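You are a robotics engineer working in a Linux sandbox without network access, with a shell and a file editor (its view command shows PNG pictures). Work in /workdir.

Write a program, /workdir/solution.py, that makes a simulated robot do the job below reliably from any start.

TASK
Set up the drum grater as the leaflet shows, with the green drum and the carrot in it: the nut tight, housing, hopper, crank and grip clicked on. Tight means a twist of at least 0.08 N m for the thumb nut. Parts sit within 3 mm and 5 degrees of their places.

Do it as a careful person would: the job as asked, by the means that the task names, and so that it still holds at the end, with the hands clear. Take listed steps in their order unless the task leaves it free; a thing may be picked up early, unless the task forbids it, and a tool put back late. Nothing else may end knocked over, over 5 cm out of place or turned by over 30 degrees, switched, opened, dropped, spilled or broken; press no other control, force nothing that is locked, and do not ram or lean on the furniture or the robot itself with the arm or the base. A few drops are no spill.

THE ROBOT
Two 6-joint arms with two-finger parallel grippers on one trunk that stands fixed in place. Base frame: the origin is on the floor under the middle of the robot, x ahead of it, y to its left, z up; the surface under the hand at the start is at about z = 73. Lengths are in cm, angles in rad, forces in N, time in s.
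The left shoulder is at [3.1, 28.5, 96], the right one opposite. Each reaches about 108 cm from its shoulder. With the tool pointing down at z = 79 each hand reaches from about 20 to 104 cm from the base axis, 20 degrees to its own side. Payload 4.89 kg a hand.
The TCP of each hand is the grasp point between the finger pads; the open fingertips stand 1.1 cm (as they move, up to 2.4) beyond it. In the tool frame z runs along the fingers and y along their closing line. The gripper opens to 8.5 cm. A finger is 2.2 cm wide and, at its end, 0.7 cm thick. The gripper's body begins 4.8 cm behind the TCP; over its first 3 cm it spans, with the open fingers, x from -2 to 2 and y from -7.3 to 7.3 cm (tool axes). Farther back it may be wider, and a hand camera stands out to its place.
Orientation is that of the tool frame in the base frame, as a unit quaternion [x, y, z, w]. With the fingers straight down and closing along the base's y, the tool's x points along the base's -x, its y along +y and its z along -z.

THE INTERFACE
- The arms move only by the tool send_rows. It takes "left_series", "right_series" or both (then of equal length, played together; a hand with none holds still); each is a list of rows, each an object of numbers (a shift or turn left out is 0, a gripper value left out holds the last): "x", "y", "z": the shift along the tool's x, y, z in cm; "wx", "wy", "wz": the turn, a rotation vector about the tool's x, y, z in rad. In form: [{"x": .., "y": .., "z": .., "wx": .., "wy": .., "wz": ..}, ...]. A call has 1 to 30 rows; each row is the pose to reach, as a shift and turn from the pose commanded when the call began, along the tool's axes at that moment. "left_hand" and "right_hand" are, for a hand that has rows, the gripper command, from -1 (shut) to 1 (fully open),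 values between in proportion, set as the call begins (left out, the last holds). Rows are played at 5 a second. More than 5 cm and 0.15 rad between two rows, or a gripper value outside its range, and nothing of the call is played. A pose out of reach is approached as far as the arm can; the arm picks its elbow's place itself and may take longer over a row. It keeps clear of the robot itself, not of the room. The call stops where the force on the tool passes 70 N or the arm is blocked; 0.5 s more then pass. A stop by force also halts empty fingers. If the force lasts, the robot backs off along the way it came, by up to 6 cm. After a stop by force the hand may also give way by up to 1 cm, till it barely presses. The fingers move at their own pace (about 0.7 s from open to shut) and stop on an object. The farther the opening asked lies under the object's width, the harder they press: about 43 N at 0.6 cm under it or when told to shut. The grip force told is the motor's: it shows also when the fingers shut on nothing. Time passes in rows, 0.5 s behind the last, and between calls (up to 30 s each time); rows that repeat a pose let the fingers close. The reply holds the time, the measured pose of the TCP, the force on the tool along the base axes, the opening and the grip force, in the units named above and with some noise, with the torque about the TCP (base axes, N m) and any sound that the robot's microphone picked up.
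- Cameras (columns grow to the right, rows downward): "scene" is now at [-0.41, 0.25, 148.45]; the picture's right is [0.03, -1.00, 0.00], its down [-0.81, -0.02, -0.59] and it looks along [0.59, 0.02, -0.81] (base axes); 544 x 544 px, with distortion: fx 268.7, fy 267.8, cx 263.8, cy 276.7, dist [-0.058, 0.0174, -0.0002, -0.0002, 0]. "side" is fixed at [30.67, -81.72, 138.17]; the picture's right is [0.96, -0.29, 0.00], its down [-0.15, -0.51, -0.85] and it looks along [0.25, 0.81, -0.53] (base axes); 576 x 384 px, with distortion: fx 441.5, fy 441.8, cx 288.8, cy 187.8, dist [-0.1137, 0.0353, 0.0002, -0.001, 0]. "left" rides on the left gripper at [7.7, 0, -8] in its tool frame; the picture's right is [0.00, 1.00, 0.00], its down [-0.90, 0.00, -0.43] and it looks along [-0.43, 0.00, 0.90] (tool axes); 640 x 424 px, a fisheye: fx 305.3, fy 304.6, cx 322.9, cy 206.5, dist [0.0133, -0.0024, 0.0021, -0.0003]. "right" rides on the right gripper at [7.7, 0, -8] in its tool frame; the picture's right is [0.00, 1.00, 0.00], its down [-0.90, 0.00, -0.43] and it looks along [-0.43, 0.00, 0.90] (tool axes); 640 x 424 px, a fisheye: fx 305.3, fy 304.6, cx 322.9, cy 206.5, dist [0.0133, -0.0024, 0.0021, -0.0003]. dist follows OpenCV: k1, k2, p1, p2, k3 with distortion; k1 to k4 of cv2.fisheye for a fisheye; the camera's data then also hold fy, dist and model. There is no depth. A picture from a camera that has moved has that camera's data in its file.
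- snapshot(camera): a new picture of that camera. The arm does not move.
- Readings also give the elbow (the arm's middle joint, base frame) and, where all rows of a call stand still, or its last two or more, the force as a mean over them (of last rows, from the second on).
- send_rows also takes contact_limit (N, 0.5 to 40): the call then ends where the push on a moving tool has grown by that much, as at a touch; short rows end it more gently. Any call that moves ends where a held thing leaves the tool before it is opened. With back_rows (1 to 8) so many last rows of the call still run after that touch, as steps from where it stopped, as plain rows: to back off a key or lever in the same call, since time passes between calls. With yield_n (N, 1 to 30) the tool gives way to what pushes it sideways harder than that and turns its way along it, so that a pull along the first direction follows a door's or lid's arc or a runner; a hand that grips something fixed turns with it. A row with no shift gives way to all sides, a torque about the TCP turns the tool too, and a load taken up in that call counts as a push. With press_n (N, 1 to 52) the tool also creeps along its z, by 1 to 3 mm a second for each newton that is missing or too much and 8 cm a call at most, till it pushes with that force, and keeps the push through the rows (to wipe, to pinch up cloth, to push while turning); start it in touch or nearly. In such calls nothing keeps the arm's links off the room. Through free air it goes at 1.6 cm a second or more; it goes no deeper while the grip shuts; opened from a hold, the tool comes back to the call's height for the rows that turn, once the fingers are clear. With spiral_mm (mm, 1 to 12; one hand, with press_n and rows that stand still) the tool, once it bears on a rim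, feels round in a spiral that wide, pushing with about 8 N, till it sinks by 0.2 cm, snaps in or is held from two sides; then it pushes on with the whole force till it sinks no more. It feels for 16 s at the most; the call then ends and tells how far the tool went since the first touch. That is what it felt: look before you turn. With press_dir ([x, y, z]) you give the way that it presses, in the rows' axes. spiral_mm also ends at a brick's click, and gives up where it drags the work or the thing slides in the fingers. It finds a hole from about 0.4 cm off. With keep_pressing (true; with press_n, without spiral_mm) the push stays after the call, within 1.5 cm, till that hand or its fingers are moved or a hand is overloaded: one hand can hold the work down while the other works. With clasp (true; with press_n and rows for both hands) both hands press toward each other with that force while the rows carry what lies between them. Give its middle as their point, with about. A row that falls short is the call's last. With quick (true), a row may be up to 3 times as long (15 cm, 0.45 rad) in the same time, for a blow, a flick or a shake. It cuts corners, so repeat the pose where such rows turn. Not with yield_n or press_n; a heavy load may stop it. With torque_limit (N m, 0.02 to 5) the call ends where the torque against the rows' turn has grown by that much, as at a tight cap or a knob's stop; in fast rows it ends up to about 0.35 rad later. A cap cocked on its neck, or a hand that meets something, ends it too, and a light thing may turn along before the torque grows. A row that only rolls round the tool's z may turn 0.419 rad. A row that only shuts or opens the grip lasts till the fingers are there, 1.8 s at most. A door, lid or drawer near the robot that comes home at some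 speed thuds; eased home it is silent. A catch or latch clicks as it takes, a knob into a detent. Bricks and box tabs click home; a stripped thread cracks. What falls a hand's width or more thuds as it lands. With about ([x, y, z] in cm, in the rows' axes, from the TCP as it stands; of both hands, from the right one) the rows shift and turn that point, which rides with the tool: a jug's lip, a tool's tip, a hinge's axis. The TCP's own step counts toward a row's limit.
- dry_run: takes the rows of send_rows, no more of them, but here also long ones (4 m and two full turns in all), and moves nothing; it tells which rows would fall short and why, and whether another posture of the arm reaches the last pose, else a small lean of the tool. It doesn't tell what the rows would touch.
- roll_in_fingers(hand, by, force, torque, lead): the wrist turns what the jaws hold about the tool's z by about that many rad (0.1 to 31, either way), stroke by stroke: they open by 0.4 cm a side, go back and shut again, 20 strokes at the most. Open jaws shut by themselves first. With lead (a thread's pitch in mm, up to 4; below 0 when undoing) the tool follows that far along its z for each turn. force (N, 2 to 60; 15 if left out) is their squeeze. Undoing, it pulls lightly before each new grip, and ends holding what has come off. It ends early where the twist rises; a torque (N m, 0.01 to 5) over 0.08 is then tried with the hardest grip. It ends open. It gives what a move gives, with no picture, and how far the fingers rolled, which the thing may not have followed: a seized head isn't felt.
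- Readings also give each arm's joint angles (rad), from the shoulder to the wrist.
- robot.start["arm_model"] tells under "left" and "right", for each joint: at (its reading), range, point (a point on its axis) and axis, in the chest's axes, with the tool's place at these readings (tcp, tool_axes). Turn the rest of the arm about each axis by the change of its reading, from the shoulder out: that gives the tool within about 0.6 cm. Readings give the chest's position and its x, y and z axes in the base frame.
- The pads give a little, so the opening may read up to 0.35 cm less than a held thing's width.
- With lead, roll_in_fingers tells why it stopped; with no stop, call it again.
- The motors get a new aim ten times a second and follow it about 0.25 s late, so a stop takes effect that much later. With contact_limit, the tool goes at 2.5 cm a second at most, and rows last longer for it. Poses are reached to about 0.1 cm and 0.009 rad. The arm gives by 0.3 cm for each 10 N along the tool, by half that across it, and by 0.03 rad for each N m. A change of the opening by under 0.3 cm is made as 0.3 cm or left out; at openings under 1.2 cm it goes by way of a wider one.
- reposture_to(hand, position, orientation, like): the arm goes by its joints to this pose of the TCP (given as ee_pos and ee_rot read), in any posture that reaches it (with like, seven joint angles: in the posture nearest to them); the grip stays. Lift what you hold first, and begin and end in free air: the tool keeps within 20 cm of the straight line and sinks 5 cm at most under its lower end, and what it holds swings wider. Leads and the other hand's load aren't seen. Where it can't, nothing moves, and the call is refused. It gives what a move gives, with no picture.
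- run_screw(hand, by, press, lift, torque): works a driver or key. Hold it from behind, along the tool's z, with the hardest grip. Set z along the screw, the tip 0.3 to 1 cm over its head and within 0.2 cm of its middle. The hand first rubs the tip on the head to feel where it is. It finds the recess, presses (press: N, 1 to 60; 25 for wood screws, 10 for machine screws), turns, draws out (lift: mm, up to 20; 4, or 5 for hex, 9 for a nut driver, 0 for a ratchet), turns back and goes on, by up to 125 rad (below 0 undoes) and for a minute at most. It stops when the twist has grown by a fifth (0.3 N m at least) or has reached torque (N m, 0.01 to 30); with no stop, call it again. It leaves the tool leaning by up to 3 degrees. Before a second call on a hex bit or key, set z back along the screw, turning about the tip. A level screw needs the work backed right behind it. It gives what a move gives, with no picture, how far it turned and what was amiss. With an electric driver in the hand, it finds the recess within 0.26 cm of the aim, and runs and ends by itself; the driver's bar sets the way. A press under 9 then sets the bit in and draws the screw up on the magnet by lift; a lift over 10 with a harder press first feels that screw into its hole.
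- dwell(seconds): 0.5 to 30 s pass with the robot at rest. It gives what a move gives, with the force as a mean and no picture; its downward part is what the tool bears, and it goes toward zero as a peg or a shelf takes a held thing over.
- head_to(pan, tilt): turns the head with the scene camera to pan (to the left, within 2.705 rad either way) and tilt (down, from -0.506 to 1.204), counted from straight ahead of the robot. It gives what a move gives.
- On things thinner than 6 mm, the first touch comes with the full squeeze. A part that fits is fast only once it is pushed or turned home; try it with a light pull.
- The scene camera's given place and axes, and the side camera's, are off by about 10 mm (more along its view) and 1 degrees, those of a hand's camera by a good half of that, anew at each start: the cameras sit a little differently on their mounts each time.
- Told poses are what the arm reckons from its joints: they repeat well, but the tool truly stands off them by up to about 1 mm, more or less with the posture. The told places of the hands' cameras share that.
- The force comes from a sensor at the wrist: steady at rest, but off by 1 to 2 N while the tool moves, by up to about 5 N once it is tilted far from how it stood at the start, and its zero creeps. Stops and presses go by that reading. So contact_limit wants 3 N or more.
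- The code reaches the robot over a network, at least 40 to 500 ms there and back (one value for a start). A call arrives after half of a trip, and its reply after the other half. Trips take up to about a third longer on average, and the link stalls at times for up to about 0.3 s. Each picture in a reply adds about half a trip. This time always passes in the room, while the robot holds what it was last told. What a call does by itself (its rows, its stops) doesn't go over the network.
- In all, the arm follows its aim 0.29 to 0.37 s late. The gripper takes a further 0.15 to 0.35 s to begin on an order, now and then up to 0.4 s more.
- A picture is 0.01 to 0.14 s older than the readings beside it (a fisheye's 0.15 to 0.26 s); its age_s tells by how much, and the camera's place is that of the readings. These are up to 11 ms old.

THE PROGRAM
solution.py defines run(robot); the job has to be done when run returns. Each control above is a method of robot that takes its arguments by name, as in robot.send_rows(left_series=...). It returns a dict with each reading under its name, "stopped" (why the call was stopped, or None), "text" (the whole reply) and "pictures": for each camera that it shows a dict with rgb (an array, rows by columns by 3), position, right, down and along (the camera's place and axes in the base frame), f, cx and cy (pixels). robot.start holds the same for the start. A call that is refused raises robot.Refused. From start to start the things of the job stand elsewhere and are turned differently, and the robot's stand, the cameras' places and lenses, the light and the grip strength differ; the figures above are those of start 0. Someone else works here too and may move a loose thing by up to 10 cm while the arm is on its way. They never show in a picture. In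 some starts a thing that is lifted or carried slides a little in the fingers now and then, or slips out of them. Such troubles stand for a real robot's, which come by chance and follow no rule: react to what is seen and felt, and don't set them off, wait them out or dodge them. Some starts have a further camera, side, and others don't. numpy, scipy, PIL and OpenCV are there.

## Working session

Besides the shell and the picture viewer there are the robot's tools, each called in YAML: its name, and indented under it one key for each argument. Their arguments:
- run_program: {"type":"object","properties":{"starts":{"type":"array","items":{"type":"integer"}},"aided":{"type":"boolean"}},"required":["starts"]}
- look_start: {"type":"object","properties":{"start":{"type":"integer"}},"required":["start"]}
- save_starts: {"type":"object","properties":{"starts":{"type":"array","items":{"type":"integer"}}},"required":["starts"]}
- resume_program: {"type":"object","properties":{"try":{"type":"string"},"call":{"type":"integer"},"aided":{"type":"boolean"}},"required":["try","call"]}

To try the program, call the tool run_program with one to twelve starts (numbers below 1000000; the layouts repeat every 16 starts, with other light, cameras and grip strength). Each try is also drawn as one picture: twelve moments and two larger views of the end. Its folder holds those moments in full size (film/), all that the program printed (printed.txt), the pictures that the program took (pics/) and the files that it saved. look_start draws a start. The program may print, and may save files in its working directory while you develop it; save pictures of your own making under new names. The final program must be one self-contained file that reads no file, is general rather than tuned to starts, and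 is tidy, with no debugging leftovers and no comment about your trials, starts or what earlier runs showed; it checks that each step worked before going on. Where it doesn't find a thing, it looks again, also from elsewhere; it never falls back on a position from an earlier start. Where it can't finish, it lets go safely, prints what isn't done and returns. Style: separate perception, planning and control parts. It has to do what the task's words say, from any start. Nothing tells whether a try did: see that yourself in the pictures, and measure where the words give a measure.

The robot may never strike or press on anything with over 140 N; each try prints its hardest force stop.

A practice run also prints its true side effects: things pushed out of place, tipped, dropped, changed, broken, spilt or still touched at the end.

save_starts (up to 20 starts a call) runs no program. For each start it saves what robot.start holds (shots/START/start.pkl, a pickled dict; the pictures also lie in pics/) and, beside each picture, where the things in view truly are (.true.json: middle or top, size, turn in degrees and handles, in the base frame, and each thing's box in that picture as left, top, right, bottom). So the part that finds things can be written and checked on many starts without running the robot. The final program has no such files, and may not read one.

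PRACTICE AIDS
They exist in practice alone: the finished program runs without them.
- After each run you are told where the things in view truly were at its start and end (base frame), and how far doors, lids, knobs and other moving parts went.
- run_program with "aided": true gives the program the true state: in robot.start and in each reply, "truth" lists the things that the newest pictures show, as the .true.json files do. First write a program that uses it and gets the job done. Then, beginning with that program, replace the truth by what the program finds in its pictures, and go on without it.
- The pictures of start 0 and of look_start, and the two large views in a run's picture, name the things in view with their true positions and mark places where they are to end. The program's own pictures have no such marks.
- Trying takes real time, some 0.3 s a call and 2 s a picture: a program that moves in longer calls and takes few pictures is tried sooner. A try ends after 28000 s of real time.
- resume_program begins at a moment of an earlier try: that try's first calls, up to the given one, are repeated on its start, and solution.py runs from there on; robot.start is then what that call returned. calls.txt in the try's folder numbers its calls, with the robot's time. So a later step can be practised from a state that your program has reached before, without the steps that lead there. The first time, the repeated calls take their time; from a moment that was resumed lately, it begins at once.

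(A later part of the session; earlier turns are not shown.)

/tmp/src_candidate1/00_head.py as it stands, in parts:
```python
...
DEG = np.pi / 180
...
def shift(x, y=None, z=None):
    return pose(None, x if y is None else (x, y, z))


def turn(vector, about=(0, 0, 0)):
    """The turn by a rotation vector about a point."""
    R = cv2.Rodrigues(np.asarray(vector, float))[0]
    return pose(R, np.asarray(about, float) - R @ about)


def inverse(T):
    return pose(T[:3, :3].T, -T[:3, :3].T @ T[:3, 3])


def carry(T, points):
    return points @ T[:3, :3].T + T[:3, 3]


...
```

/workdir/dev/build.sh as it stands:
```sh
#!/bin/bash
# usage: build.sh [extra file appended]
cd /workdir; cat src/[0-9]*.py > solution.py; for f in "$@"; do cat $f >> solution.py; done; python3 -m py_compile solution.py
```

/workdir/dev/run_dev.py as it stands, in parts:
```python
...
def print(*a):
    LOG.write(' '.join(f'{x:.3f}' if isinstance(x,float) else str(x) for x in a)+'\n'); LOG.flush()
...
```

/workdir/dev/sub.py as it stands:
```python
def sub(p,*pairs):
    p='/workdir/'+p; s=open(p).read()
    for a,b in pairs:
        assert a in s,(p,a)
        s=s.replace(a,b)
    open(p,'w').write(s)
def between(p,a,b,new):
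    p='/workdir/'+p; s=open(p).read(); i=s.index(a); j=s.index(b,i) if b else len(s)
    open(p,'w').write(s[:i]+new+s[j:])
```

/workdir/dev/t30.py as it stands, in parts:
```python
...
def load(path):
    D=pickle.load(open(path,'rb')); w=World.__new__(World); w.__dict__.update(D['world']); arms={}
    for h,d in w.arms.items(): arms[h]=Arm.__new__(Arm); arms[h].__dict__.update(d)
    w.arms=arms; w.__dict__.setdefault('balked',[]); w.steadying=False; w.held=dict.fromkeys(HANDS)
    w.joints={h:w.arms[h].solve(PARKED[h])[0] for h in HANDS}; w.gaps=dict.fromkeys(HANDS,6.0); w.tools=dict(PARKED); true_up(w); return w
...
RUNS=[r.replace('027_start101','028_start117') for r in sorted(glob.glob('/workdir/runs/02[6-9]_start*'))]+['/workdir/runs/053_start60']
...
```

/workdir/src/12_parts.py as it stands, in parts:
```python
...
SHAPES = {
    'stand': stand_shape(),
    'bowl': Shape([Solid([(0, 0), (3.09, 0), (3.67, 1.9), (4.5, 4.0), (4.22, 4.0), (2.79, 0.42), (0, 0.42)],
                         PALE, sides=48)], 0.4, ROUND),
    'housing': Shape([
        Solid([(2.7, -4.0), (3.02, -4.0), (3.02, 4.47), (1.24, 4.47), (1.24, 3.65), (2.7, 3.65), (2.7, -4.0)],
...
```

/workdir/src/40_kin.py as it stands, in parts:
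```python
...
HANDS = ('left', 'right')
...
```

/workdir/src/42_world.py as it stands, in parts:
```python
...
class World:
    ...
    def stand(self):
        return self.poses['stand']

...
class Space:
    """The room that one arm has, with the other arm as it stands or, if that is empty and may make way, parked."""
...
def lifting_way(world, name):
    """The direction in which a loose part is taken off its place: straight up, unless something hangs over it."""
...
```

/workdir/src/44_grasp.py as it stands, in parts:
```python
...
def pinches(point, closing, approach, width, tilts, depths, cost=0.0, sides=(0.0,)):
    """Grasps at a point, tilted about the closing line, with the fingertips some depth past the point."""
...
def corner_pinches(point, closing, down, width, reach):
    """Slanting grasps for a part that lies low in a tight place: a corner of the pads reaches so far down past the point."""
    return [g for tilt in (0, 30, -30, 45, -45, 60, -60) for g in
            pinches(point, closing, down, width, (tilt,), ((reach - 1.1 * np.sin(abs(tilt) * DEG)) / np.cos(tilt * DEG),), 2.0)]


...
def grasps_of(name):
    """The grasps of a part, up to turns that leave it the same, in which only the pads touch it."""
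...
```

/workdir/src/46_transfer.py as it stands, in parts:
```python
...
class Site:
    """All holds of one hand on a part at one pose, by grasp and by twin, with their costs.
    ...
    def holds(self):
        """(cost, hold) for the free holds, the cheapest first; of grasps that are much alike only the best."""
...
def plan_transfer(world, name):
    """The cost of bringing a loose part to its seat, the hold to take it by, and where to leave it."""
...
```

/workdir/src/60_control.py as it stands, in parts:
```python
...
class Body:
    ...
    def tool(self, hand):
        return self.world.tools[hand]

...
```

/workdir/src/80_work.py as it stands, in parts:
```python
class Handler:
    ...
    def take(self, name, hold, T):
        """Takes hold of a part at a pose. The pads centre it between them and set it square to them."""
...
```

```bash
cd /workdir; sed -n 140,300p src/46_transfer.py; cat src/44_grasp.py
```

```text
def seat_site(space, name, grasps=None, at=None):
    """The holds that bring a part into its seat, or that take it at a pose in which it is there already."""
    seat, world = SEATS[name], space.world
    T, travel = (seat.release(world), seat.lead + STANDOFF) if at is None else (at, 0.0)
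    site = Site(space, name, T, seat.way(world), travel, grasps, (1.6, 1.0, 0.5), 0.2)
    drawn_back = strain(space.arm.solve(shift(-site.way * (travel + 1.5)) @ site.tools))
    site.cost += np.nan_to_num(drawn_back, nan=3.0).reshape(site.cost.shape) / 2
    if name == 'nut':   # the farther the hand can turn it, the better
        reach = np.isfinite(site.cost).mean(axis=1)
        site.cost += (np.array([2.0 * (g.tilt > 5) for g in site.grasps]) + 0.8 / (reach + 0.01) - 0.8)[:, None]
    if name == 'crank':   # it clicks on only under a push through its hub
        site.cost[[g.width < 1.5 for g in site.grasps]] = np.inf
    return site


def steadying_hold(world):
    """The left hand's hold on the drum in the housing."""
    world = copy.copy(world)
    world.held, world.joints = dict.fromkeys(HANDS), {hand: world.arms[hand].solve(PARKED[hand])[0] for hand in HANDS}
    return seat_site(Space(world, 'left', ['drum']), 'drum', at=SEATS['drum'].home(world)).best()


def seat_space(world, hand, name):
    """The room that a hand has at a part's seat, where the other one has made way or steadies the drum."""
    hold = SEATS[name].backed and not world.steadying and steadying_hold(world)
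    if hold:
        world = world.posed(hold)
        world.steadying = True
    return Space(world, hand, [name], making_way=True)


def push_hold(world, name):
    """The best of pushes_on for a part in its seat, as a hold."""
    without, slacks = (['crank', 'grip'], (2.0, 1.5)) if name == 'grip' else ([name], (0.0,))
    options = []
    for hand in HANDS:
        if not world.busy(hand):
            space = Space(world, hand, without, making_way=True)
            site = Site(space, name, seated_pose(world, name), travel=0.0, grasps=pushes_on(name), slacks=slacks, upright=0.2)
            site.cost[site.tools[..., 2, 0] < -0.1] += 1.0   # better with the camera on top
            options += itertools.islice(site.holds(), 1)
    return min(options, key=lambda option: option[0], default=(np.inf, None))[1]


def carrot_offset(world):
    """Where the middle of the carrot is in the housing's frame, whose x runs along the drum."""
    return carry(inverse(world.poses['housing']) @ world.poses['carrot'], SHAPES['carrot'].centre)


def fingertip_hold(world, opening=6.0):
    """The right hand with one finger down the chute, its tip on the carrot, and the other one outside the hopper; or None."""
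    along, across, _ = carrot_offset(world)
    top = world.poses['housing'] @ shift(along / 2, 0, 5.98) @ turn(Z * np.pi * (across < 0))
    leaning = turn(X * 10 * DEG) @ pose(axes(-Z, -X)) @ shift(0, -opening / 2 - 0.37, -fingertip(opening))
    tools = np.array([top @ turn(Z * side) @ leaning @ turn(Z * flip) for side in (0, np.pi) for flip in (0, np.pi)])
    space = Space(world, 'right', ['carrot'], making_way=True)
    room, q = space.along([[shift(0, 0, d) @ T for d in (0, 3, 6)] for T in tools], opening)
    cost = np.where(room > 0.15, strain(q) + [0, 0, 0.3, 0.3], np.inf)
    return Hold('right', None, tools[cost.argmin()], opening, world.poses['carrot']) if cost.min() < 1 else None


def resting_poses(world, name, ups=None):
    """(cost, pose) for ways to set a part down, at the roomiest place on each third of the board."""
    shape, poses = SHAPES[name], []
    ups = ups or RESTS[name][:SAFE_RESTS.get(name, 3)]
    tree = cKDTree(np.concatenate([carry(T, thing.skin)[:, :2] for thing, T in world.things([name])]))
    spots = board_points(world.board)
    room = np.minimum(np.minimum(tree.query(spots[:, :2])[0], 1 - world.off_board(spots)), 10)
    merit = room - 0.05 * np.hypot(spots[:, 0] - 55, spots[:, 1])
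    spots = [spots[third[merit[third].argmax()]] for third in np.array_split(np.arange(len(spots)), 3)]
    for spot, (rank, up) in itertools.product(spots, enumerate(ups)):
        level = turn(swing(up, Z) if up[2] > -0.999 else X * np.pi)
        for a in np.arange(0, 2 * np.pi / (shape.folds if abs(up[2]) > 0.999 else 1), np.pi / 4):
            R = (turn(Z * a) @ level)[:3, :3]
            rise = -((shape.corners - shape.centre) @ R[2]).min()
            T = pose(R, spot + Z * rise - R @ shape.centre)
            outline = carry(T, shape.corners)
            if tree.query(outline[:, :2])[0].min() > 1.5 and world.off_board(outline).max() < -0.5:
                poses.append((0.6 * min(rank, 2), T))
    return poses


def resting_hold(space, name, grasp):
    """The best hold for setting down a part that is held with a grasp, if need be just as it hangs, or None."""
    level = [T for _, T in sorted(resting_poses(space.world, name), key=lambda rest: rest[0])]
    hanging = [shift(0, 0, 0.8) @ T for _, T in resting_poses(space.world, name, [-grasp.tool[:3, 2]])]
    for T in level + hanging:
        hold = Site(space, name, T, grasps=[grasp]).best()
        if hold:
            return hold
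    return None


def free_turn(space, tool, axis, centre, opening):
    """How far back and how far on the open hand can turn about an axis, as two angles."""
    ends = []
    for sense in (-1, 1):
        angles = sense * np.arange(0, 5.6, 0.1)
        q = space.arm.solve([turn(axis * a, centre) @ tool for a in angles])
        fine = (np.abs(np.diff(q, axis=0)).max(axis=1) < 0.35) & (space.clearance(q[1:], opening) > 0.02) & (q[1:, 2] > 0.3)
        ends.append(angles[np.append(fine, False).argmin()])
    return max(ends[0], ends[1] - 5.6), ends[1]


SAFE_RESTS = {'bowl': 1, 'housing': 4, 'drum': 1, 'bush': 2, 'crank': 1, 'nut': 2}
SET_DOWN_COST, HANDOVER_COST = 3.0, 4.0
FACING = {'left': -65 * DEG, 'right': 65 * DEG}   # the headings with which the hands face each other


def showing_poses(world, hand):
    """Tool poses in which a hand holds a part out to the other one, over the free front of the board."""
    spot = carry(world.board, np.array([-4.0, -14.0, 24.0]))
    return [pose(axes(slanted(FACING[hand], slant * DEG), X), spot) @ turn(Z * roll * DEG)
            for slant, roll in itertools.product((45, 75, 10), (0, 90, 180, 270))]


def plan_handover(world, name, giver, grasp):
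    """How the other hand can take a part over for its seat: (cost, the giver's hold, the taker's hold), or None."""
    taker, opening = other(giver), grasp.opening(1.0)
    afterwards = copy.copy(world)
    afterwards.held, afterwards.steadying = dict.fromkeys(HANDS), False
    seating = seat_site(seat_space(afterwards, taker, name), name)
    wanted = [Grasp(hold.grasp.tool, hold.grasp.width, hold.grasp.tilt, cost) for cost, hold in itertools.islice(seating.holds(), 6)]
    options = []
    for tool in showing_poses(world, giver):
        effort = strain(world.arms[giver].solve(tool))[0]
        if not wanted or not effort < 1.0:
            continue
        show = Hold(giver, grasp, tool, opening, tool @ inverse(grasp.tool))
        space = Space(world.posed(show), taker, [name])
        site = Site(space, name, show.part, travel=0.0, grasps=wanted, slacks=(1.6, 1.0), upright=0.2)
        site.cost[site.tools[..., :3, 2] @ tool[:3, 2] > 0.35] = np.inf
        cost, take = next(site.holds(), (np.inf, None))
        if take:
            away = [[tool @ shift(0, 0, -d) for d in (0, BACK_OFF / 2, BACK_OFF)]]
            room = Space(world.posed(take), giver, [name]).along(away, opening)[0][0]
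            if room > 0.2:
                options.append((cost + effort + tightness(room), show, take))
    return min(options, key=lambda option: option[0], default=None)


class Routes:
    """The ways in which a part can get from where it lies to its seat: directly, by setting it down, or from hand to hand.

    A place is (cost of stopping there, {hand: site}). Costs start as hopeful guesses and are checked as routes use them."""

    def __init__(self, world, name):
        self.world, self.name = world, name
        self.spaces = {hand: Space(world, hand, [name], making_way=True) for hand in HANDS if not world.busy(hand)}
        self.grasp_costs = np.array([g.cost for g in grasps_of(name)])
        self.places = [self.place(0, world.poses[name], -lifting_way(world, name)),
                       (0, {hand: seat_site(seat_space(world, hand, name), name) for hand in SEATS[name].hands})]
        self.givers = [other(hand) for hand in SEATS[name].hands if other(hand) in self.spaces]
        self.handovers, self.handed_from = {}, {}

    def place(self, stop, T, way=-Z):
        return stop, {hand: Site(space, self.name, T, way) for hand, space in self.spaces.items()}

    def add_stops(self, ups):
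        self.places += [self.place(SET_DOWN_COST + extra, T) for extra, T in resting_poses(self.world, self.name, ups)]



class Grasp:
    """A way to hold a part: the tool's pose in the part's frame, and the part's width between the pads."""

    def __init__(self, tool, width, tilt, cost):
        self.tool, self.width, self.tilt, self.cost = tool, width, tilt, cost

    def opening(self, slack):
        return min(WIDEST, self.width + slack)

    def resembles(self, grasp):
        return self.width == grasp.width and angle_between(self.tool[:3, 2], grasp.tool[:3, 2]) < 20 * DEG


def pinches(point, closing, approach, width, tilts, depths, cost=0.0, sides=(0.0,)):
    """Grasps at a point, tilted about the closing line, with the fingertips some depth past the point."""
    closing, grasps = unit(closing), []
    for tilt, depth, side, flip in itertools.product(tilts, depths, sides, (1, -1)):
        z = turn(closing * tilt * DEG)[:3, :3] @ unit(approach)
        x = np.cross(closing, z)
        tcp = np.array(point) - z * (fingertip(width) - depth) + x * side * np.sign(tilt)
        if tilt or not side:
            grasps.append(Grasp(pose(axes(z, x * flip), tcp), width, abs(tilt),
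                                cost + 0.6 * (1 - depth / depths[0]) + 0.5 * abs(side)))
    return grasps


def corner_pinches(point, closing, down, width, reach):
    """Slanting grasps for a part that lies low in a tight place: a corner of the pads reaches so far down past the point."""
    return [g for tilt in (0, 30, -30, 45, -45, 60, -60) for g in
            pinches(point, closing, down, width, (tilt,), ((reach - 1.1 * np.sin(abs(tilt) * DEG)) / np.cos(tilt * DEG),), 2.0)]


@functools.lru_cache(maxsize=None)
def grasps_of(name):
    """The grasps of a part, up to turns that leave it the same, in which only the pads touch it."""
    every, half = range(-165, 181, 15), range(-90, 91, 15)
    wall = unit([0.36, 0, 0.93])
    grasps = {
        'bowl': lambda: (pinches([4.02, 0, 3.15], np.cross(Y, wall), -wall, 0.4, (0, 15, -15, 30, -30), (0.9,))
                         + pinches([0, 0, 0.9], Y, Z, 7.0, (0, 15, -15), (0.5,), 3.0)),
        'housing': lambda: ([g for c in (X, Y) for z in (6.4, 5.0) for g in
                             pinches([0, 0, z], c, -Z, 3.96, range(-135, 136, 15), (1.3, 0.7), 0.2 * (6.4 - z))]
                            + pinches([0.48, 0, -4.2], X, Z, 3.66, range(-120, 121, 15), (0.8,), 1.0)
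                            + [g for c in (Y, Z) for x in (-3.3, 3.65) for g in
                               pinches([x, 0, 0], c, -X * np.sign(x), 6.04, range(-90, 91, 30), (1.0,), 1.0)]),
        'drum': lambda: [g for a in np.arange(-45, 45, 7.5) * DEG for c in [np.array([-np.sin(a), np.cos(a), 0])] for g in (
            pinches([0, 0, -0.2], c, np.cross(c, Z), 5.76, (0,), (1.3,))
            + pinches([0, 0, 0.45], c, Z, 5.76, (0, 30, -30, 60, -60), (0.45,), 0.8, (0, 0.6, -0.6))
            + pinches([0, 0, 4.5], c, np.cross(c, Z), 5.18, (0, 30, -30), (1.0,), 1.0))],
        'bush': lambda: (pinches([0, 0, 1.3], Y, -Z, 3.18, every, (0.26,), 0, (0, 0.7, -0.7))
                         + pinches([0, 0, 1.2], Y, -Z, 3.18, every, (0.7,), 0.3)
                         + pinches([0, 0, 0.35], Y, Z, 2.3, (0, 15, -15), (0.3,), 0.5)
                         + pinches([0, 0, 0.8], Z, -X, 1.59, (0,), (0.9,), 1.0)),
        'crank': lambda: (pinches([0, 0, 0.65], Y, -Z, 1.96, every, (0.42, 0.2), 0, (0, 0.7, -0.7))
                          + pinches([3.4, 0, 0.35], Y, -Z, 0.98, every, (0.2,), 1.5)
                          + pinches([3.4, 0, 0.35], Z, -Y, 0.7, every, (0.4,), 1.5)
                          + [g for down in (Y, -Y) for x in (3.4, 4.6) for g in corner_pinches([x, 0, 0.35], Z, down, 0.7, 0.45)]
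                          + [g for down in (Y, -Y) for g in corner_pinches([0, 0, 0.6], Z, down, 1.19, 0.6)]
                          + [g for c in (X, Y, X + Y, X - Y) for g in corner_pinches([6.4, 0, 2.0], c, -Z, 0.74, 0.9)]),
        'nut': lambda: (pinches([0, 0, 0.7], Y, -Z, 2.84, every, (0.4, 0.2), 0, (0, 0.7, -0.7))
                        + pinches([0, 0, 0.87], Z, -X, 1.75, (0,), (0.9,), 1.0)),
        'grip': lambda: (pinches([0, 0, 2.0], Y, -Z, 2.14, every, (0.7, 0.35))
                         + pinches([0, 0, 1.76], Z, -X, 3.52, (0,), (0.7, 0.3), 2.0)),
        'hopper': lambda: (pinches([0, 0, 3.4], Y, -Z, 5.8, every, (1.2, 0.7))
                           + pinches([0, 0, 0.6], Y, Z, 4.68, range(-60, 61, 15), (0.5,), 0.5)
                           + pinches([0, 2.58, 3.0], unit([0, 0.956, -0.293]), [0, -0.293, -0.956], 0.35, (0, 20, -20), (0.7,), 1.5)),
        'carrot': lambda: (pinches([0, 0, 2.9], Y, -Z, 2.86, half, (0.6,))
                           + pinches([0, 0, 1.8], Y, -Z, 2.86, every, (0.9, 0.5), 0.5)
                           + [g for z in (0.7, 2.9) for g in pinches([0, 0, z], Y, -Z, 2.86, every, (0.4,), 2.5)]
                           + pinches([0, 0, 1.79], Z, -X, 3.58, (0,), (0.9, 0.4), 2.5)),
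        'pusher': lambda: (pinches([0, 0, 5.3], Y, -Z, 3.18, half, (0.9, 0.5))
                           + [g for c in (Y, X + Y) for g in pinches([0, 0, 7.5], c, -Z, 2.64, (0,), (0.8,), 0.3)]
                           + pinches([0, 0, 3.3], Y, -Z, 3.18, every, (0.9,), 0.5)
                           + pinches([0, 0, 1.0], Y, Z, 3.18, half, (0.9, 0.4), 2.5)
                           + [g for down in (X, -X) for z in (2.0, 5.3) for g in corner_pinches([0, 0, z], Y, down, 3.18, 0.5)]
                           + [g for c in (Y, X + Y) for g in pinches([0, 0, 7.5], c, -Z, 2.64, half, (0.5,), 5.0)]),
    }[name]()
    skin = SHAPES[name].skin

    def only_pads(g):
        local = carry(inverse(g.tool), skin)
        return (box_distance(local, gripper_boxes(round(g.width, 1))[4:]).min() > 0.15
                and box_distance(local, gripper_boxes(round(g.opening(1.0), 1))).min() > 0.05)

    return [g for g in grasps if only_pads(g)]


def pushes_on(name):
    """Grasps that make a part click on without trusting to friction.

    The fingers' ends stand just short of its hub or across two corners of its rim; the grip is squeezed together with the crank."""
    return {
        'housing': lambda: pinches([0, 0, 8.24], X + Y, -Z, 3.3, (0,), (-0.4,)) + pinches([0, 0, 8.24], X - Y, -Z, 3.3, (0,), (-0.4,)),
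        'hopper': lambda: pinches([0, 0, 3.57], X + Y, -Z, 5.9, (0,), (-0.4,)),
        'crank': lambda: [g for tilt in (15, 30, 45, 60) for c in (Y, X + Y, X - Y, X) for g in
                          pinches([0, 0, 1.19], c, -Z, 1.25, (tilt, -tilt), (-0.5,), tilt / 60, (1.1,))],
        'grip': lambda: pinches([0, 0, 1.43], Z, -X, 4.3, (0,), (0.9,)),
    }[name]()


def twins(name):
    folds = SHAPES[name].folds
    return np.array([turn(Z * 2 * np.pi * k / folds) for k in range(folds)])
```

View /workdir/runs/062_start149/film.png

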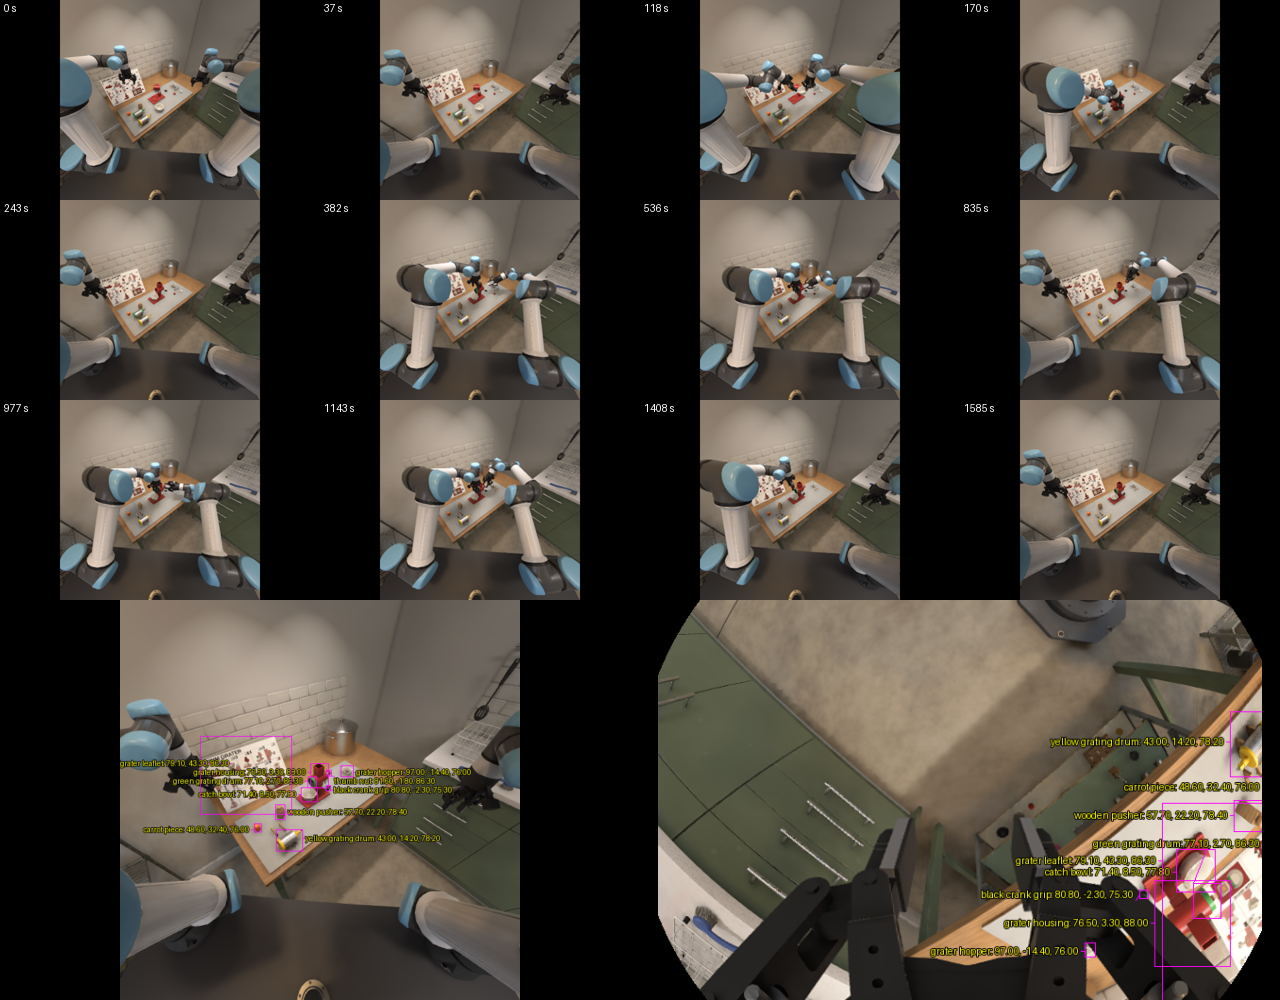

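```bash
cd /workdir; export OPENBLAS_NUM_THREADS=1; sed -n 300,361p src/46_transfer.py; cat > dev/t44.py <<'EOF'
exec(open('/workdir/dev/t30.py').read().split("def drop")[0])
w=load('/workdir/runs/028_start117/ck_grip.pkl'); name='grip'; shape=SHAPES[name]
T0=w.poses[name]; print(carry(T0,shape.centre),T0[:3,2])
T=shift(np.array([80.8,-2.3,75.3])-carry(T0,shape.centre)+ (w.stand[:3,3]-w.stand[:3,3]))@T0; w.poses[name]=T
print('in stand',carry(inverse(w.stand)@T,shape.centre),(inverse(w.stand)@T)[:3,2],'way',lifting_way(w,name)@w.stand[:3,:3])
for h in HANDS:
    sp=Space(w,h,[name],making_way=True)
    for label,kw in (('plain',{}),('no lift',dict(travel=0.0)),('tight',dict(slacks=(0.9,0.6))),('tight no lift',dict(slacks=(0.9,0.6),travel=0.0))):
        t=time.time(); s=Site(sp,name,T,-lifting_way(w,name),**kw); n=np.isfinite(s.cost).sum(); hs=list(itertools.islice(s.holds(),3))
        print(h,label,n,[(round(c,1),x.grasp.tilt,x.grasp.width,(x.tool[:3,2]@w.stand[:3,:3]).round(2)) for c,x in hs],round(time.time()-t,1),flush=True)
EOF
timeout 100 python3 dev/t44.py
```

```text
    def handover(self, giver, grasp):
        if (giver, grasp) not in self.handovers:
            self.handovers[giver, grasp] = plan_handover(self.world, self.name, giver, grasp) if len(self.handovers) < 16 else None
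        return self.handovers[giver, grasp]

    def check_handover(self, i):
        """Finds the hold by which to take the part from a place in order to hand it over."""
        options = [(np.inf, None)]
        for giver in self.givers:
            for cost, hold in itertools.islice(self.places[i][1][giver].holds(), 5):
                if self.handover(giver, hold.grasp):
                    options.append((cost + HANDOVER_COST + self.handover(giver, hold.grasp)[0], hold))
                    break
        self.handed_from[i] = min(options, key=lambda option: option[0])

    def cheapest(self):
        """The cheapest route's cost and its first move: the hold to take the part by, and where to leave it.

        That is a hold to set it down by, 'seat' or 'other hand'."""
        while True:
            costs = np.array([[sites[hand].cost.min(axis=1) if hand in sites else self.grasp_costs + np.inf for hand in HANDS]
                              for _, sites in self.places])
            takes = costs + self.grasp_costs
            moves = takes.reshape(len(costs), 1, -1) + costs.reshape(len(costs), -1)
            lengths = moves.min(axis=2) + [stop for stop, _ in self.places]
            handed = takes[:, [hand in self.givers for hand in HANDS]].min(axis=(1, 2), initial=np.inf) + HANDOVER_COST + 1
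            for i, (cost, _) in self.handed_from.items():
                handed[i] = cost
            by_hand = handed < lengths[:, 1]
            lengths[by_hand, 1] = handed[by_hand]
            totals, before = dijkstra(np.where(np.isfinite(lengths), lengths + 1e-6, 0), indices=0, return_predecessors=True)
            if not np.isfinite(totals[1]):
                return np.inf, None, None
            checked, to = True, 1
            while to:
                i = before[to]
                if to == 1 and by_hand[i]:
                    if i not in self.handed_from:
                        checked = False
                        self.check_handover(i)
                    move = self.handed_from[i][1], 'other hand'
                else:
                    hand, g = divmod(moves[i, to].argmin(), len(self.grasp_costs))
                    take, leave = (self.places[k][1][HANDS[hand]] for k in (i, to))
                    checked = all([take.check(g), leave.check(g), checked])
                    move = take.hold(g), 'seat' if to == 1 else leave.hold(g)
                to = i
            if checked:
                return totals[1], *move


def plan_transfer(world, name):
    """The cost of bringing a loose part to its seat, the hold to take it by, and where to leave it."""
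    routes = Routes(world, name)
    plan = routes.cheapest()
    as_it_lies = [world.poses[name][2, :3]]
    for ups, good_enough in ((None, SET_DOWN_COST + 2), (as_it_lies, 5 * SET_DOWN_COST)):
        if plan[0] > good_enough and any(site.best() for site in routes.places[0][1].values()):
            routes.add_stops(ups)
            plan = routes.cheapest()
    return plan
[87.292 -4.433 75.157] [0.224 0.973 0.055]
in stand [ 6.781 -0.951  1.217] [-0.529  0.847  0.056] way [ 0.001 -0.5    0.866]
left plain 270 [] 0.2
left no lift 270 [] 0.1
left tight 270 [] 0.1
left tight no lift 270 [] 0.1
right plain 304 [] 0.1
right no lift 304 [] 0.1
right tight 304 [] 0.1
right tight no lift 304 [] 0.1
```

```bash
cd /workdir; export OPENBLAS_NUM_THREADS=1; cat > dev/t45.py <<'EOF'
exec(open('/workdir/dev/t44.py').read().split("for h in HANDS")[0])
every=range(-165,181,15)
sets={
 'ends':[g for z in (0.7,2.9) for g in pinches([0,0,z],Y,-Z,2.14,every,(0.35,),2.5)],
 'corner across':[g for z in (0.7,1.76,2.9) for g in corner_pinches([0,0,z],Y,-X,2.14,0.5)],
 'corner across steep':[g for z in (0.5,1.76,3.0) for t in (45,-45,52,-52,60,-60,68,-68) for g in pinches([0,0,z],Y,-X,2.14,(t,),((0.75-1.1*np.sin(abs(t)*DEG))/np.cos(t*DEG),),2.0)],
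 'lengthwise shallow':pinches([0,0,1.76],Z,-X,3.52,(0,),(0.3,0.0,-0.3),2.0),
}
for k,gs in sets.items():
  for h in HANDS:
    sp=Space(w,h,[name],making_way=True)
    for label,kw in (('plain',{}),('tight no lift',dict(slacks=(0.9,0.6),travel=0.0))):
        t=time.time(); s=Site(sp,name,T,-lifting_way(w,name),grasps=gs,**kw); n=np.isfinite(s.cost).sum(); hs=list(itertools.islice(s.holds(),2))
        print(k,h,label,n,[(round(float(c),1),x.grasp.tilt,x.grasp.tool[:3,3].round(1),x.opening,(x.tool[:3,2]@w.stand[:3,:3]).round(2)) for c,x in hs],round(time.time()-t,1),flush=True)
EOF
timeout 100 python3 dev/t45.py; grep -n -A16 "^def lifting_way" src/*.py
```

```text
[87.292 -4.433 75.157] [0.224 0.973 0.055]
in stand [ 6.781 -0.951  1.217] [-0.529  0.847  0.056] way [ 0.001 -0.5    0.866]
ends left plain 252 [] 0.1
ends left tight no lift 252 [] 0.1
ends right plain 284 [(4.7, 120, array([-1.8,  0. , -0.3]), np.float64(4.34), array([-0.35,  0.43, -0.83])), (4.7, 120, array([ 1.8,  0. , -0.3]), np.float64(4.34), array([-0.35,  0.43, -0.83]))] 0.2
ends right tight no lift 284 [(4.7, 120, array([-1.8,  0. , -0.3]), np.float64(3.04), array([-0.35,  0.43, -0.83])), (4.7, 120, array([ 1.8,  0. , -0.3]), np.float64(3.04), array([-0.35,  0.43, -0.83]))] 0.2
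corner across left plain 141 [] 0.1
corner across left tight no lift 141 [] 0.1
corner across right plain 151 [(2.6, 30, array([ 2.1,  0. , -0.5]), np.float64(4.34), array([-0.35,  0.43, -0.83])), (2.9, 60, array([ 1.7,  0. , -1.1]), np.float64(4.34), array([-0.51,  0.73, -0.45]))] 0.5
corner across right tight no lift 151 [(2.6, 30, array([2.1, 0. , 0.5]), np.float64(3.04), array([-0.35,  0.43, -0.83])), (2.9, 60, array([ 1.7,  0. , -1.1]), np.float64(3.04), array([-0.51,  0.73, -0.45]))] 0.4
corner across steep left plain 94 [] 0.1
corner across steep left tight no lift 94 [] 0.1
corner across steep right plain 83 [(3.3, 45, array([1.7, 0. , 0. ]), np.float64(3.54), array([-0.45,  0.6 , -0.66]))] 0.3
corner across steep right tight no lift 83 [(3.0, 45, array([1.7, 0. , 0. ]), np.float64(3.04), array([-0.45,  0.6 , -0.66]))] 0.2
lengthwise shallow left plain 23 [] 0.0
lengthwise shallow left tight no lift 23 [] 0.0
lengthwise shallow right plain 38 [] 0.0
lengthwise shallow right tight no lift 38 [] 0.0
src/42_world.py:284:def lifting_way(world, name):
src/42_world.py-285-    """The direction in which a loose part is taken off its place: straight up, unless something hangs over it."""
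src/42_world.py-286-    skin = carry(world.poses[name], SHAPES[name].skin)
src/42_world.py-287-    tree = cKDTree(np.concatenate([carry(T, shape.skin) for shape, T in world.things([name])]))
src/42_world.py-288-
src/42_world.py-289-    def cost(way):
src/42_world.py-290-        room = tree.query(skin[::1 + len(skin) // 400] + np.arange(1, 4.5, 0.5)[:, None, None] * way, distance_upper_bound=1)[0].min()
src/42_world.py-291-        return tightness(room - 0.1) + 0.5 * (1 - way[2])
src/42_world.py-292-
src/42_world.py-293-    return min([Z] + [-slanted(heading * DEG, slant * DEG) for slant in (30, 55, 75) for heading in range(0, 360, 45)], key=cost)
src/42_world.py-294-
src/42_world.py-295-
src/42_world.py-296-def camera_at(point, direction, distance, roll=0.0):
src/42_world.py-297-    """The tool pose whose camera looks at a point along a direction, with the tool as upright as it can be."""
src/42_world.py-298-    along = unit(direction)
src/42_world.py-299-    heading = along - Z * along[2]
src/42_world.py-300-    camera = pose(axes(along, np.cross(unit(heading) + Z, along)), point - along * distance)
```

```bash
cd /workdir; export OPENBLAS_NUM_THREADS=1; cat > dev/t46.py <<'EOF'
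exec(open('/workdir/dev/t30.py').read().split("if __name__")[0])
def desc(p): c,take,leave=p; return (round(float(c),2),take and take.hand,take and take.tool[:3,3].round(2).tolist(),leave if not isinstance(leave,Hold) else 'set down')
for run in RUNS:
    w=load(run+'/ck_grip.pkl'); print(run[-8:],desc(plan_transfer(w,'grip')),flush=True)
w=load('/workdir/runs/028_start117/ck_grip.pkl'); T0=w.poses['grip']
for flip in (0,1):
  for dx,dy in ((0,0),(0.15,0.15),(-0.15,-0.15)):
    T=shift(np.array([80.8+dx,-2.3+dy,75.16])-carry(T0,SHAPES['grip'].centre))@T0
    w.poses['grip']=turn(Z*np.pi*flip,carry(T,SHAPES['grip'].centre))@T; t=time.time(); print('under crank',flip,dx,desc(plan_transfer(w,'grip')),flush=True)
EOF
(timeout 100 python3 dev/t46.py > /tmp/before.txt 2>&1 &) ; sleep 2; cat > /tmp/e.py <<'EOF'
exec(open('/workdir/dev/sub.py').read())
sub('src/44_grasp.py',
("""                         + pinches([0, 0, 1.76], Z, -X, 3.52, (0,), (0.7, 0.3), 2.0)),
""","""                         + pinches([0, 0, 1.76], Z, -X, 3.52, (0,), (0.7, 0.3), 2.0)
                         + [g for z in (0.7, 2.9) for g in pinches([0, 0, z], Y, -Z, 2.14, every, (0.35,), 7.0)]),
"""))
EOF
python3 /tmp/e.py; timeout 100 python3 dev/t46.py > /tmp/after.txt 2>&1; wc -l /tmp/before.txt /tmp/after.txt; diff /tmp/before.txt /tmp/after.txt
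```

```text
  25 /tmp/before.txt
  25 /tmp/after.txt
  50 total
25c25
< under crank 1 -0.15 (inf, None, None, None)
---
> under crank 1 -0.15 (9.68, 'right', [80.04, -4.43, 77.06], 'seat')
```

```bash
cd /workdir; export OPENBLAS_NUM_THREADS=1; tail -7 /tmp/after.txt; cat > dev/t47.py <<'EOF'
exec(open('/workdir/dev/t44.py').read().split("for h in HANDS")[0])
t=time.time(); print(plan_transfer(w,'grip'),time.time()-t)
sp=Space(w,'right',[name],making_way=True); s=Site(sp,name,T,-lifting_way(w,name)); print([(round(float(c),1),x.grasp.tilt,x.grasp.tool[:3,3].round(1)) for c,x in itertools.islice(s.holds(),3)])
print(sorted({(g.tilt,tuple(g.tool[:3,3].round(1).tolist())) for g in grasps_of('grip') if g.cost>=7 and g.tilt==120}))
EOF
timeout 60 python3 dev/t47.py
```

```text
_start60 (2.54, 'right', [72.96, -35.68, 76.97], 'seat')
under crank 0 0 (inf, None, None, None)
under crank 0 0.15 (inf, None, None, None)
under crank 0 -0.15 (inf, None, None, None)
under crank 1 0 (inf, None, None, None)
under crank 1 0.15 (inf, None, None, None)
under crank 1 -0.15 (9.68, 'right', [80.04, -4.43, 77.06], 'seat')
[87.292 -4.433 75.157] [0.224 0.973 0.055]
in stand [ 6.781 -0.951  1.217] [-0.529  0.847  0.056] way [ 0.001 -0.5    0.866]
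(np.float64(15.0377614019129), <__main__.Hold object at 0x7fde032870d0>, <__main__.Hold object at 0x7fddec570550>) 8.230553388595581
[(9.2, 120, array([-1.8,  0. , -0.3])), (9.2, 120, array([ 1.8,  0. , -0.3]))]
[(120, (-1.8, 0.0, -0.3)), (120, (-1.8, 0.0, 1.9)), (120, (1.8, 0.0, -0.3)), (120, (1.8, 0.0, 1.9))]
```

```bash
cd /workdir; export OPENBLAS_NUM_THREADS=1; cat > /tmp/e.py <<'EOF'
exec(open('/workdir/dev/sub.py').read())
sub('src/44_grasp.py',
("""                         + [g for z in (0.7, 2.9) for g in pinches([0, 0, z], Y, -Z, 2.14, every, (0.35,), 7.0)]),
""","""                         + [g for z in (0.7, 1.76, 2.9) for g in corner_pinches([0, 0, z], Y, -X, 2.14, 0.55, 7.0)]),
"""),
("def corner_pinches(point, closing, down, width, reach):","def corner_pinches(point, closing, down, width, reach, cost=2.0):"),
("/ np.cos(tilt * DEG),), 2.0)]","/ np.cos(tilt * DEG),), cost)]"))
EOF
python3 /tmp/e.py; timeout 150 python3 dev/t46.py > /tmp/after.txt 2>&1; diff /tmp/before.txt /tmp/after.txt
```

```text
20,25c20,25
< under crank 0 0 (inf, None, None, None)
< under crank 0 0.15 (inf, None, None, None)
< under crank 0 -0.15 (inf, None, None, None)
< under crank 1 0 (inf, None, None, None)
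< under crank 1 0.15 (inf, None, None, None)
< under crank 1 -0.15 (inf, None, None, None)
---
> under crank 0 0 (12.93, 'right', [80.44, -4.66, 77.12], 'set down')
> under crank 0 0.15 (12.93, 'right', [80.59, -4.51, 77.12], 'set down')
> under crank 0 -0.15 (12.93, 'right', [80.29, -4.81, 77.12], 'set down')
> under crank 1 0 (7.99, 'right', [79.98, -5.15, 77.26], 'seat')
> under crank 1 0.15 (7.99, 'right', [80.13, -5.0, 77.26], 'seat')
> under crank 1 -0.15 (7.99, 'right', [79.83, -5.3, 77.26], 'seat')
```

```bash
cd /workdir; dev/build.sh; cp solution.py dev/final_candidate_6.py; diff dev/final_candidate_5.py solution.py
```

```text
1339c1339
< def corner_pinches(point, closing, down, width, reach):
---
> def corner_pinches(point, closing, down, width, reach, cost=2.0):
1342c1342
<             pinches(point, closing, down, width, (tilt,), ((reach - 1.1 * np.sin(abs(tilt) * DEG)) / np.cos(tilt * DEG),), 2.0)]
---
>             pinches(point, closing, down, width, (tilt,), ((reach - 1.1 * np.sin(abs(tilt) * DEG)) / np.cos(tilt * DEG),), cost)]
1375c1375,1376
<                          + pinches([0, 0, 1.76], Z, -X, 3.52, (0,), (0.7, 0.3), 2.0)),
---
>                          + pinches([0, 0, 1.76], Z, -X, 3.52, (0,), (0.7, 0.3), 2.0)
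>                          + [g for z in (0.7, 1.76, 2.9) for g in corner_pinches([0, 0, z], Y, -X, 2.14, 0.55, 7.0)]),
```

run_program:
  starts: [88,89,90,92,94]

```text
start 88: the program ran to its end; ended at 1071 s after 464 calls; force stops 0; side effects: none; picture: runs/063_start88/film.png
truly, at the start (base frame, cm): catch bowl middle [68.4, 24.6, 76.2], turned 90.0 degrees; green grating drum middle [59.9, 19.6, 78.2], turned 108.0 degrees; white bush middle [53.7, -25.2, 75.0], turned -63.0 degrees; carrot piece middle [83.8, -22.0, 74.4], turned 90.0 degrees; wooden pusher middle [84.4, 17.7, 74.6], turned 120.0 degrees; grater housing middle [65.6, -24.5, 77.0], turned 98.0 degrees; grater crank middle [61.9, -38.1, 76.4], turned -90.0 degrees; thumb nut middle [44.7, -32.3, 75.1], turned -123.0 degrees; black crank grip middle [65.9, -35.3, 75.3], turned -168.0 degrees; grater hopper middle [81.9, -11.9, 75.5], turned 33.0 degrees; yellow grating drum middle [50.4, 19.6, 78.2], turned 166.0 degrees; grey parts board middle [61.9, -7.0, 74.9], turned -90.0 degrees; grater stand middle [66.4, -7.5, 78.6], turned -90.0 degrees
truly, at the end (base frame, cm): catch bowl middle [66.3, -4.6, 77.8], turned 72.0 degrees; green grating drum middle [66.4, -12.7, 86.3], turned -180.0 degrees; white bush middle [66.4, -16.1, 86.3], turned 180.0 degrees; carrot piece middle [66.6, -11.5, 90.7], turned -123.0 degrees; wooden pusher middle [66.5, -11.6, 96.7], turned -1.0 degrees; grater housing middle [66.4, -11.8, 87.9], turned -90.0 degrees; grater crank middle [66.4, -18.4, 83.2], turned 0.0 degrees; thumb nut middle [66.4, -19.1, 86.3], turned 180.0 degrees; black crank grip middle [66.4, -19.5, 79.9], turned -179.0 degrees; grater hopper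 middle [66.4, -11.5, 95.3], turned 90.0 degrees; yellow grating drum middle [50.4, 19.6, 78.2], turned 171.0 degrees
housing: the housing has slid in the fingers
The grater is set up.

start 89: the program ran to its end; ended at 1142 s after 536 calls; force stops 0; side effects: none; picture: runs/063_start89/film.png
truly, at the start (base frame, cm): catch bowl middle [75.5, 28.8, 76.2], turned 49.0 degrees; green grating drum middle [64.9, 19.6, 78.2], turned 106.0 degrees; white bush middle [83.1, -18.4, 75.0], turned -99.0 degrees; carrot piece middle [86.4, 9.4, 74.8], turned 157.0 degrees; wooden pusher middle [73.0, 15.7, 78.4], turned 135.0 degrees; grater housing middle [77.3, -43.8, 77.0], turned -20.0 degrees; grater crank middle [66.9, -38.1, 76.4], turned -90.0 degrees; thumb nut middle [55.6, -4.3, 75.1], turned 134.0 degrees; black crank grip middle [63.2, -10.1, 75.3], turned -4.0 degrees; grater hopper middle [65.0, -29.2, 76.0], turned 15.0 degrees; yellow grating drum middle [55.4, 19.6, 78.2], turned 167.0 degrees; grater stand middle [71.4, -7.5, 78.6], turned -90.0 degrees; grey parts board middle [66.9, -7.0, 74.9], turned -90.0 degrees
truly, at the end (base frame, cm): catch bowl middle [71.5, -4.6, 77.8], turned 61.0 degrees; green grating drum middle [71.4, -12.8, 86.3], turned 105.0 degrees; white bush middle [71.4, -16.1, 86.3], turned -180.0 degrees; carrot piece middle [71.2, -11.6, 90.7], turned 145.0 degrees; wooden pusher middle [71.3, -11.6, 96.7], turned 90.0 degrees; grater housing middle [71.4, -11.8, 88.0], turned -90.0 degrees; grater crank middle [71.3, -18.4, 83.2], turned 179.0 degrees; thumb nut middle [71.4, -19.1, 86.3], turned 0.0 degrees; black crank grip middle [71.3, -19.5, 79.9], turned -180.0 degrees; grater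 hopper middle [71.4, -11.6, 95.3], turned 0.0 degrees; yellow grating drum middle [55.4, 19.6, 78.2], turned 171.0 degrees
bowl: the bowl was moved
bowl: the bowl was moved
bowl: the bowl was moved
housing: the housing has slid in the fingers
crank: the crank has slid in the fingers
pusher: stopped in row 4 (right hand): the held thing left the tool; the commanded pose is now the measured one
The grater is set up.

start 90: the program ran to its end; ended at 1019 s after 441 calls; force stops 0; side effects: none; picture: runs/063_start90/film.png
truly, at the start (base frame, cm): catch bowl middle [49.2, 1.9, 76.2], turned 9.0 degrees; green grating drum middle [59.9, 29.6, 78.2], turned 106.0 degrees; white bush middle [44.3, -13.7, 75.0], turned -81.0 degrees; carrot piece middle [45.8, 15.9, 76.0], turned 8.0 degrees; wooden pusher middle [77.6, 28.3, 78.4], turned -100.0 degrees; grater housing middle [73.7, -12.0, 77.0], turned -98.0 degrees; grater crank middle [61.9, -28.1, 76.4], turned -90.0 degrees; thumb nut middle [48.0, -6.8, 75.1], turned -168.0 degrees; black crank grip middle [61.7, -36.4, 75.3], turned -110.0 degrees; grater hopper middle [70.7, -34.1, 76.0], turned -147.0 degrees; grater stand middle [66.4, 2.5, 78.6], turned -90.0 degrees; yellow grating drum middle [50.4, 29.6, 78.2], turned 168.0 degrees; stock pot lid middle [95.4, -50.0, 94.4], turned -78.0 degrees; grey parts board middle [61.9, 3.0, 74.9], turned -90.0 degrees; stock pot middle [95.4, -50.0, 82.6], turned -78.0 degrees; grater leaflet middle [98.3, 21.4, 86.3], turned -86.0 degrees
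truly, at the end (base frame, cm): catch bowl middle [66.4, 5.5, 77.8], turned -9.0 degrees; green grating drum middle [66.4, -2.7, 86.3], turned 103.0 degrees; white bush middle [66.4, -6.0, 86.3], turned 180.0 degrees; carrot piece middle [66.3, -1.6, 90.7], turned -47.0 degrees; wooden pusher middle [66.3, -1.5, 96.7], turned -90.0 degrees; grater housing middle [66.4, -1.8, 88.0], turned -90.0 degrees; grater crank middle [66.4, -8.3, 83.2], turned 1.0 degrees; thumb nut middle [66.3, -9.1, 86.3], turned 179.0 degrees; black crank grip middle [66.5, -9.5, 79.9], turned -30.0 degrees; grater hopper middle [66.4, -1.5, 95.3], turned -90.0 degrees; yellow grating drum middle [50.4, 29.6, 78.2], turned 173.0 degrees
The grater is set up.

start 92: the program ran to its end; ended at 1040 s after 471 calls; force stops 0; side effects: none; picture: runs/063_start92/film.png
truly, at the start (base frame, cm): catch bowl middle [46.1, -3.0, 76.2], turned -80.0 degrees; green grating drum middle [59.9, 29.6, 78.2], turned 109.0 degrees; white bush middle [61.2, -36.2, 75.0], turned -142.0 degrees; carrot piece middle [72.8, 30.8, 76.0], turned -114.0 degrees; wooden pusher middle [84.4, 39.8, 74.6], turned 7.0 degrees; grater housing middle [70.4, -20.2, 77.0], turned 174.0 degrees; grater crank middle [61.9, -28.1, 76.4], turned -90.0 degrees; thumb nut middle [55.2, -16.0, 75.1], turned 103.0 degrees; black crank grip middle [74.1, -36.1, 75.3], turned -27.0 degrees; grater hopper middle [77.9, -5.8, 76.0], turned 123.0 degrees; yellow grating drum middle [50.4, 29.6, 78.2], turned 167.0 degrees; grater stand middle [66.4, 2.5, 78.6], turned -90.0 degrees; grey parts board middle [61.9, 3.0, 74.9], turned -90.0 degrees; stock pot lid middle [95.4, -50.0, 94.4], turned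 -78.0 degrees
truly, at the end (base frame, cm): catch bowl middle [66.4, 5.5, 77.8], turned -107.0 degrees; green grating drum middle [66.4, -2.8, 86.3], turned -166.0 degrees; white bush middle [66.4, -6.1, 86.3], turned 180.0 degrees; carrot piece middle [66.4, -1.6, 90.7], turned -141.0 degrees; wooden pusher middle [66.3, -1.5, 96.7], turned 90.0 degrees; grater housing middle [66.4, -1.8, 88.0], turned -90.0 degrees; grater crank middle [66.4, -8.4, 83.2], turned 176.0 degrees; thumb nut middle [66.4, -9.1, 86.3], turned 0.0 degrees; black crank grip middle [66.4, -9.5, 79.9], turned -180.0 degrees; grater hopper middle [66.4, -1.6, 95.3], turned 90.0 degrees; yellow grating drum middle [50.4, 29.6, 78.2], turned 173.0 degrees
crank: the crank has slid in the fingers
The grater is set up.

start 94: the program ran to its end; ended at 992 s after 451 calls; force stops 0; side effects: none; picture: runs/063_start94/film.png
truly, at the start (base frame, cm): catch bowl middle [52.2, -0.7, 76.2], turned -179.0 degrees; green grating drum middle [64.9, 24.6, 78.2], turned 120.0 degrees; white bush middle [80.4, 11.9, 75.0], turned -179.0 degrees; carrot piece middle [86.6, -1.5, 74.8], turned -112.0 degrees; wooden pusher middle [57.0, 13.6, 78.4], turned 81.0 degrees; grater housing middle [88.3, -21.8, 76.4], turned 65.0 degrees; grater crank middle [66.9, -33.1, 76.4], turned -90.0 degrees; thumb nut middle [50.0, -13.3, 75.1], turned 6.0 degrees; black crank grip middle [71.4, -17.8, 75.3], turned -92.0 degrees; grater hopper middle [78.5, -39.4, 76.0], turned 41.0 degrees; yellow grating drum middle [55.4, 24.6, 78.2], turned 170.0 degrees; grater stand middle [71.4, -2.5, 78.6], turned -90.0 degrees; grey parts board middle [66.9, -2.0, 74.9], turned -90.0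 degrees; stock pot lid middle [100.4, -55.0, 94.4], turned -78.0 degrees
truly, at the end (base frame, cm): catch bowl middle [71.5, 0.5, 77.8], turned 161.0 degrees; green grating drum middle [71.4, -7.7, 86.3], turned 10.0 degrees; white bush middle [71.4, -11.1, 86.3], turned 0.0 degrees; carrot piece middle [71.5, -6.5, 90.7], turned -110.0 degrees; wooden pusher middle [71.5, -6.6, 96.7], turned 90.0 degrees; grater housing middle [71.4, -6.8, 88.0], turned -90.0 degrees; grater crank middle [71.4, -13.4, 83.2], turned 4.0 degrees; thumb nut middle [71.4, -14.1, 86.3], turned 179.0 degrees; black crank grip middle [71.5, -14.5, 79.9], turned -179.0 degrees; grater hopper middle [71.4, -6.6, 95.3], turned 90.0 degrees; yellow grating drum middle [55.4, 24.6, 78.2], turned 174.0 degrees
The grater is set up.
```

```bash
cd /workdir; cmp solution.py dev/final_candidate_6.py && echo "solution.py is the version that ran"; grep -c "pickle\|open(" solution.py; tail -14 solution.py
```

```text
solution.py is the version that ran
0

def run(robot):
    """Does the job, leaves the hands empty and clear whatever happens, and tells how far it got."""
    job = Job(robot)
    try:
        job.prepare()
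        for name in SEATS:
            job.step(name)
        job.check_bowl()
    except Exception as trouble:
        print(f'Stopped: {trouble}.')
    job.finish()
    missing = [name for name in SEATS if name not in job.world.fitted]
    print('Not done: ' + ', '.join(missing) + '.' if missing else 'The grater is set up.')
```

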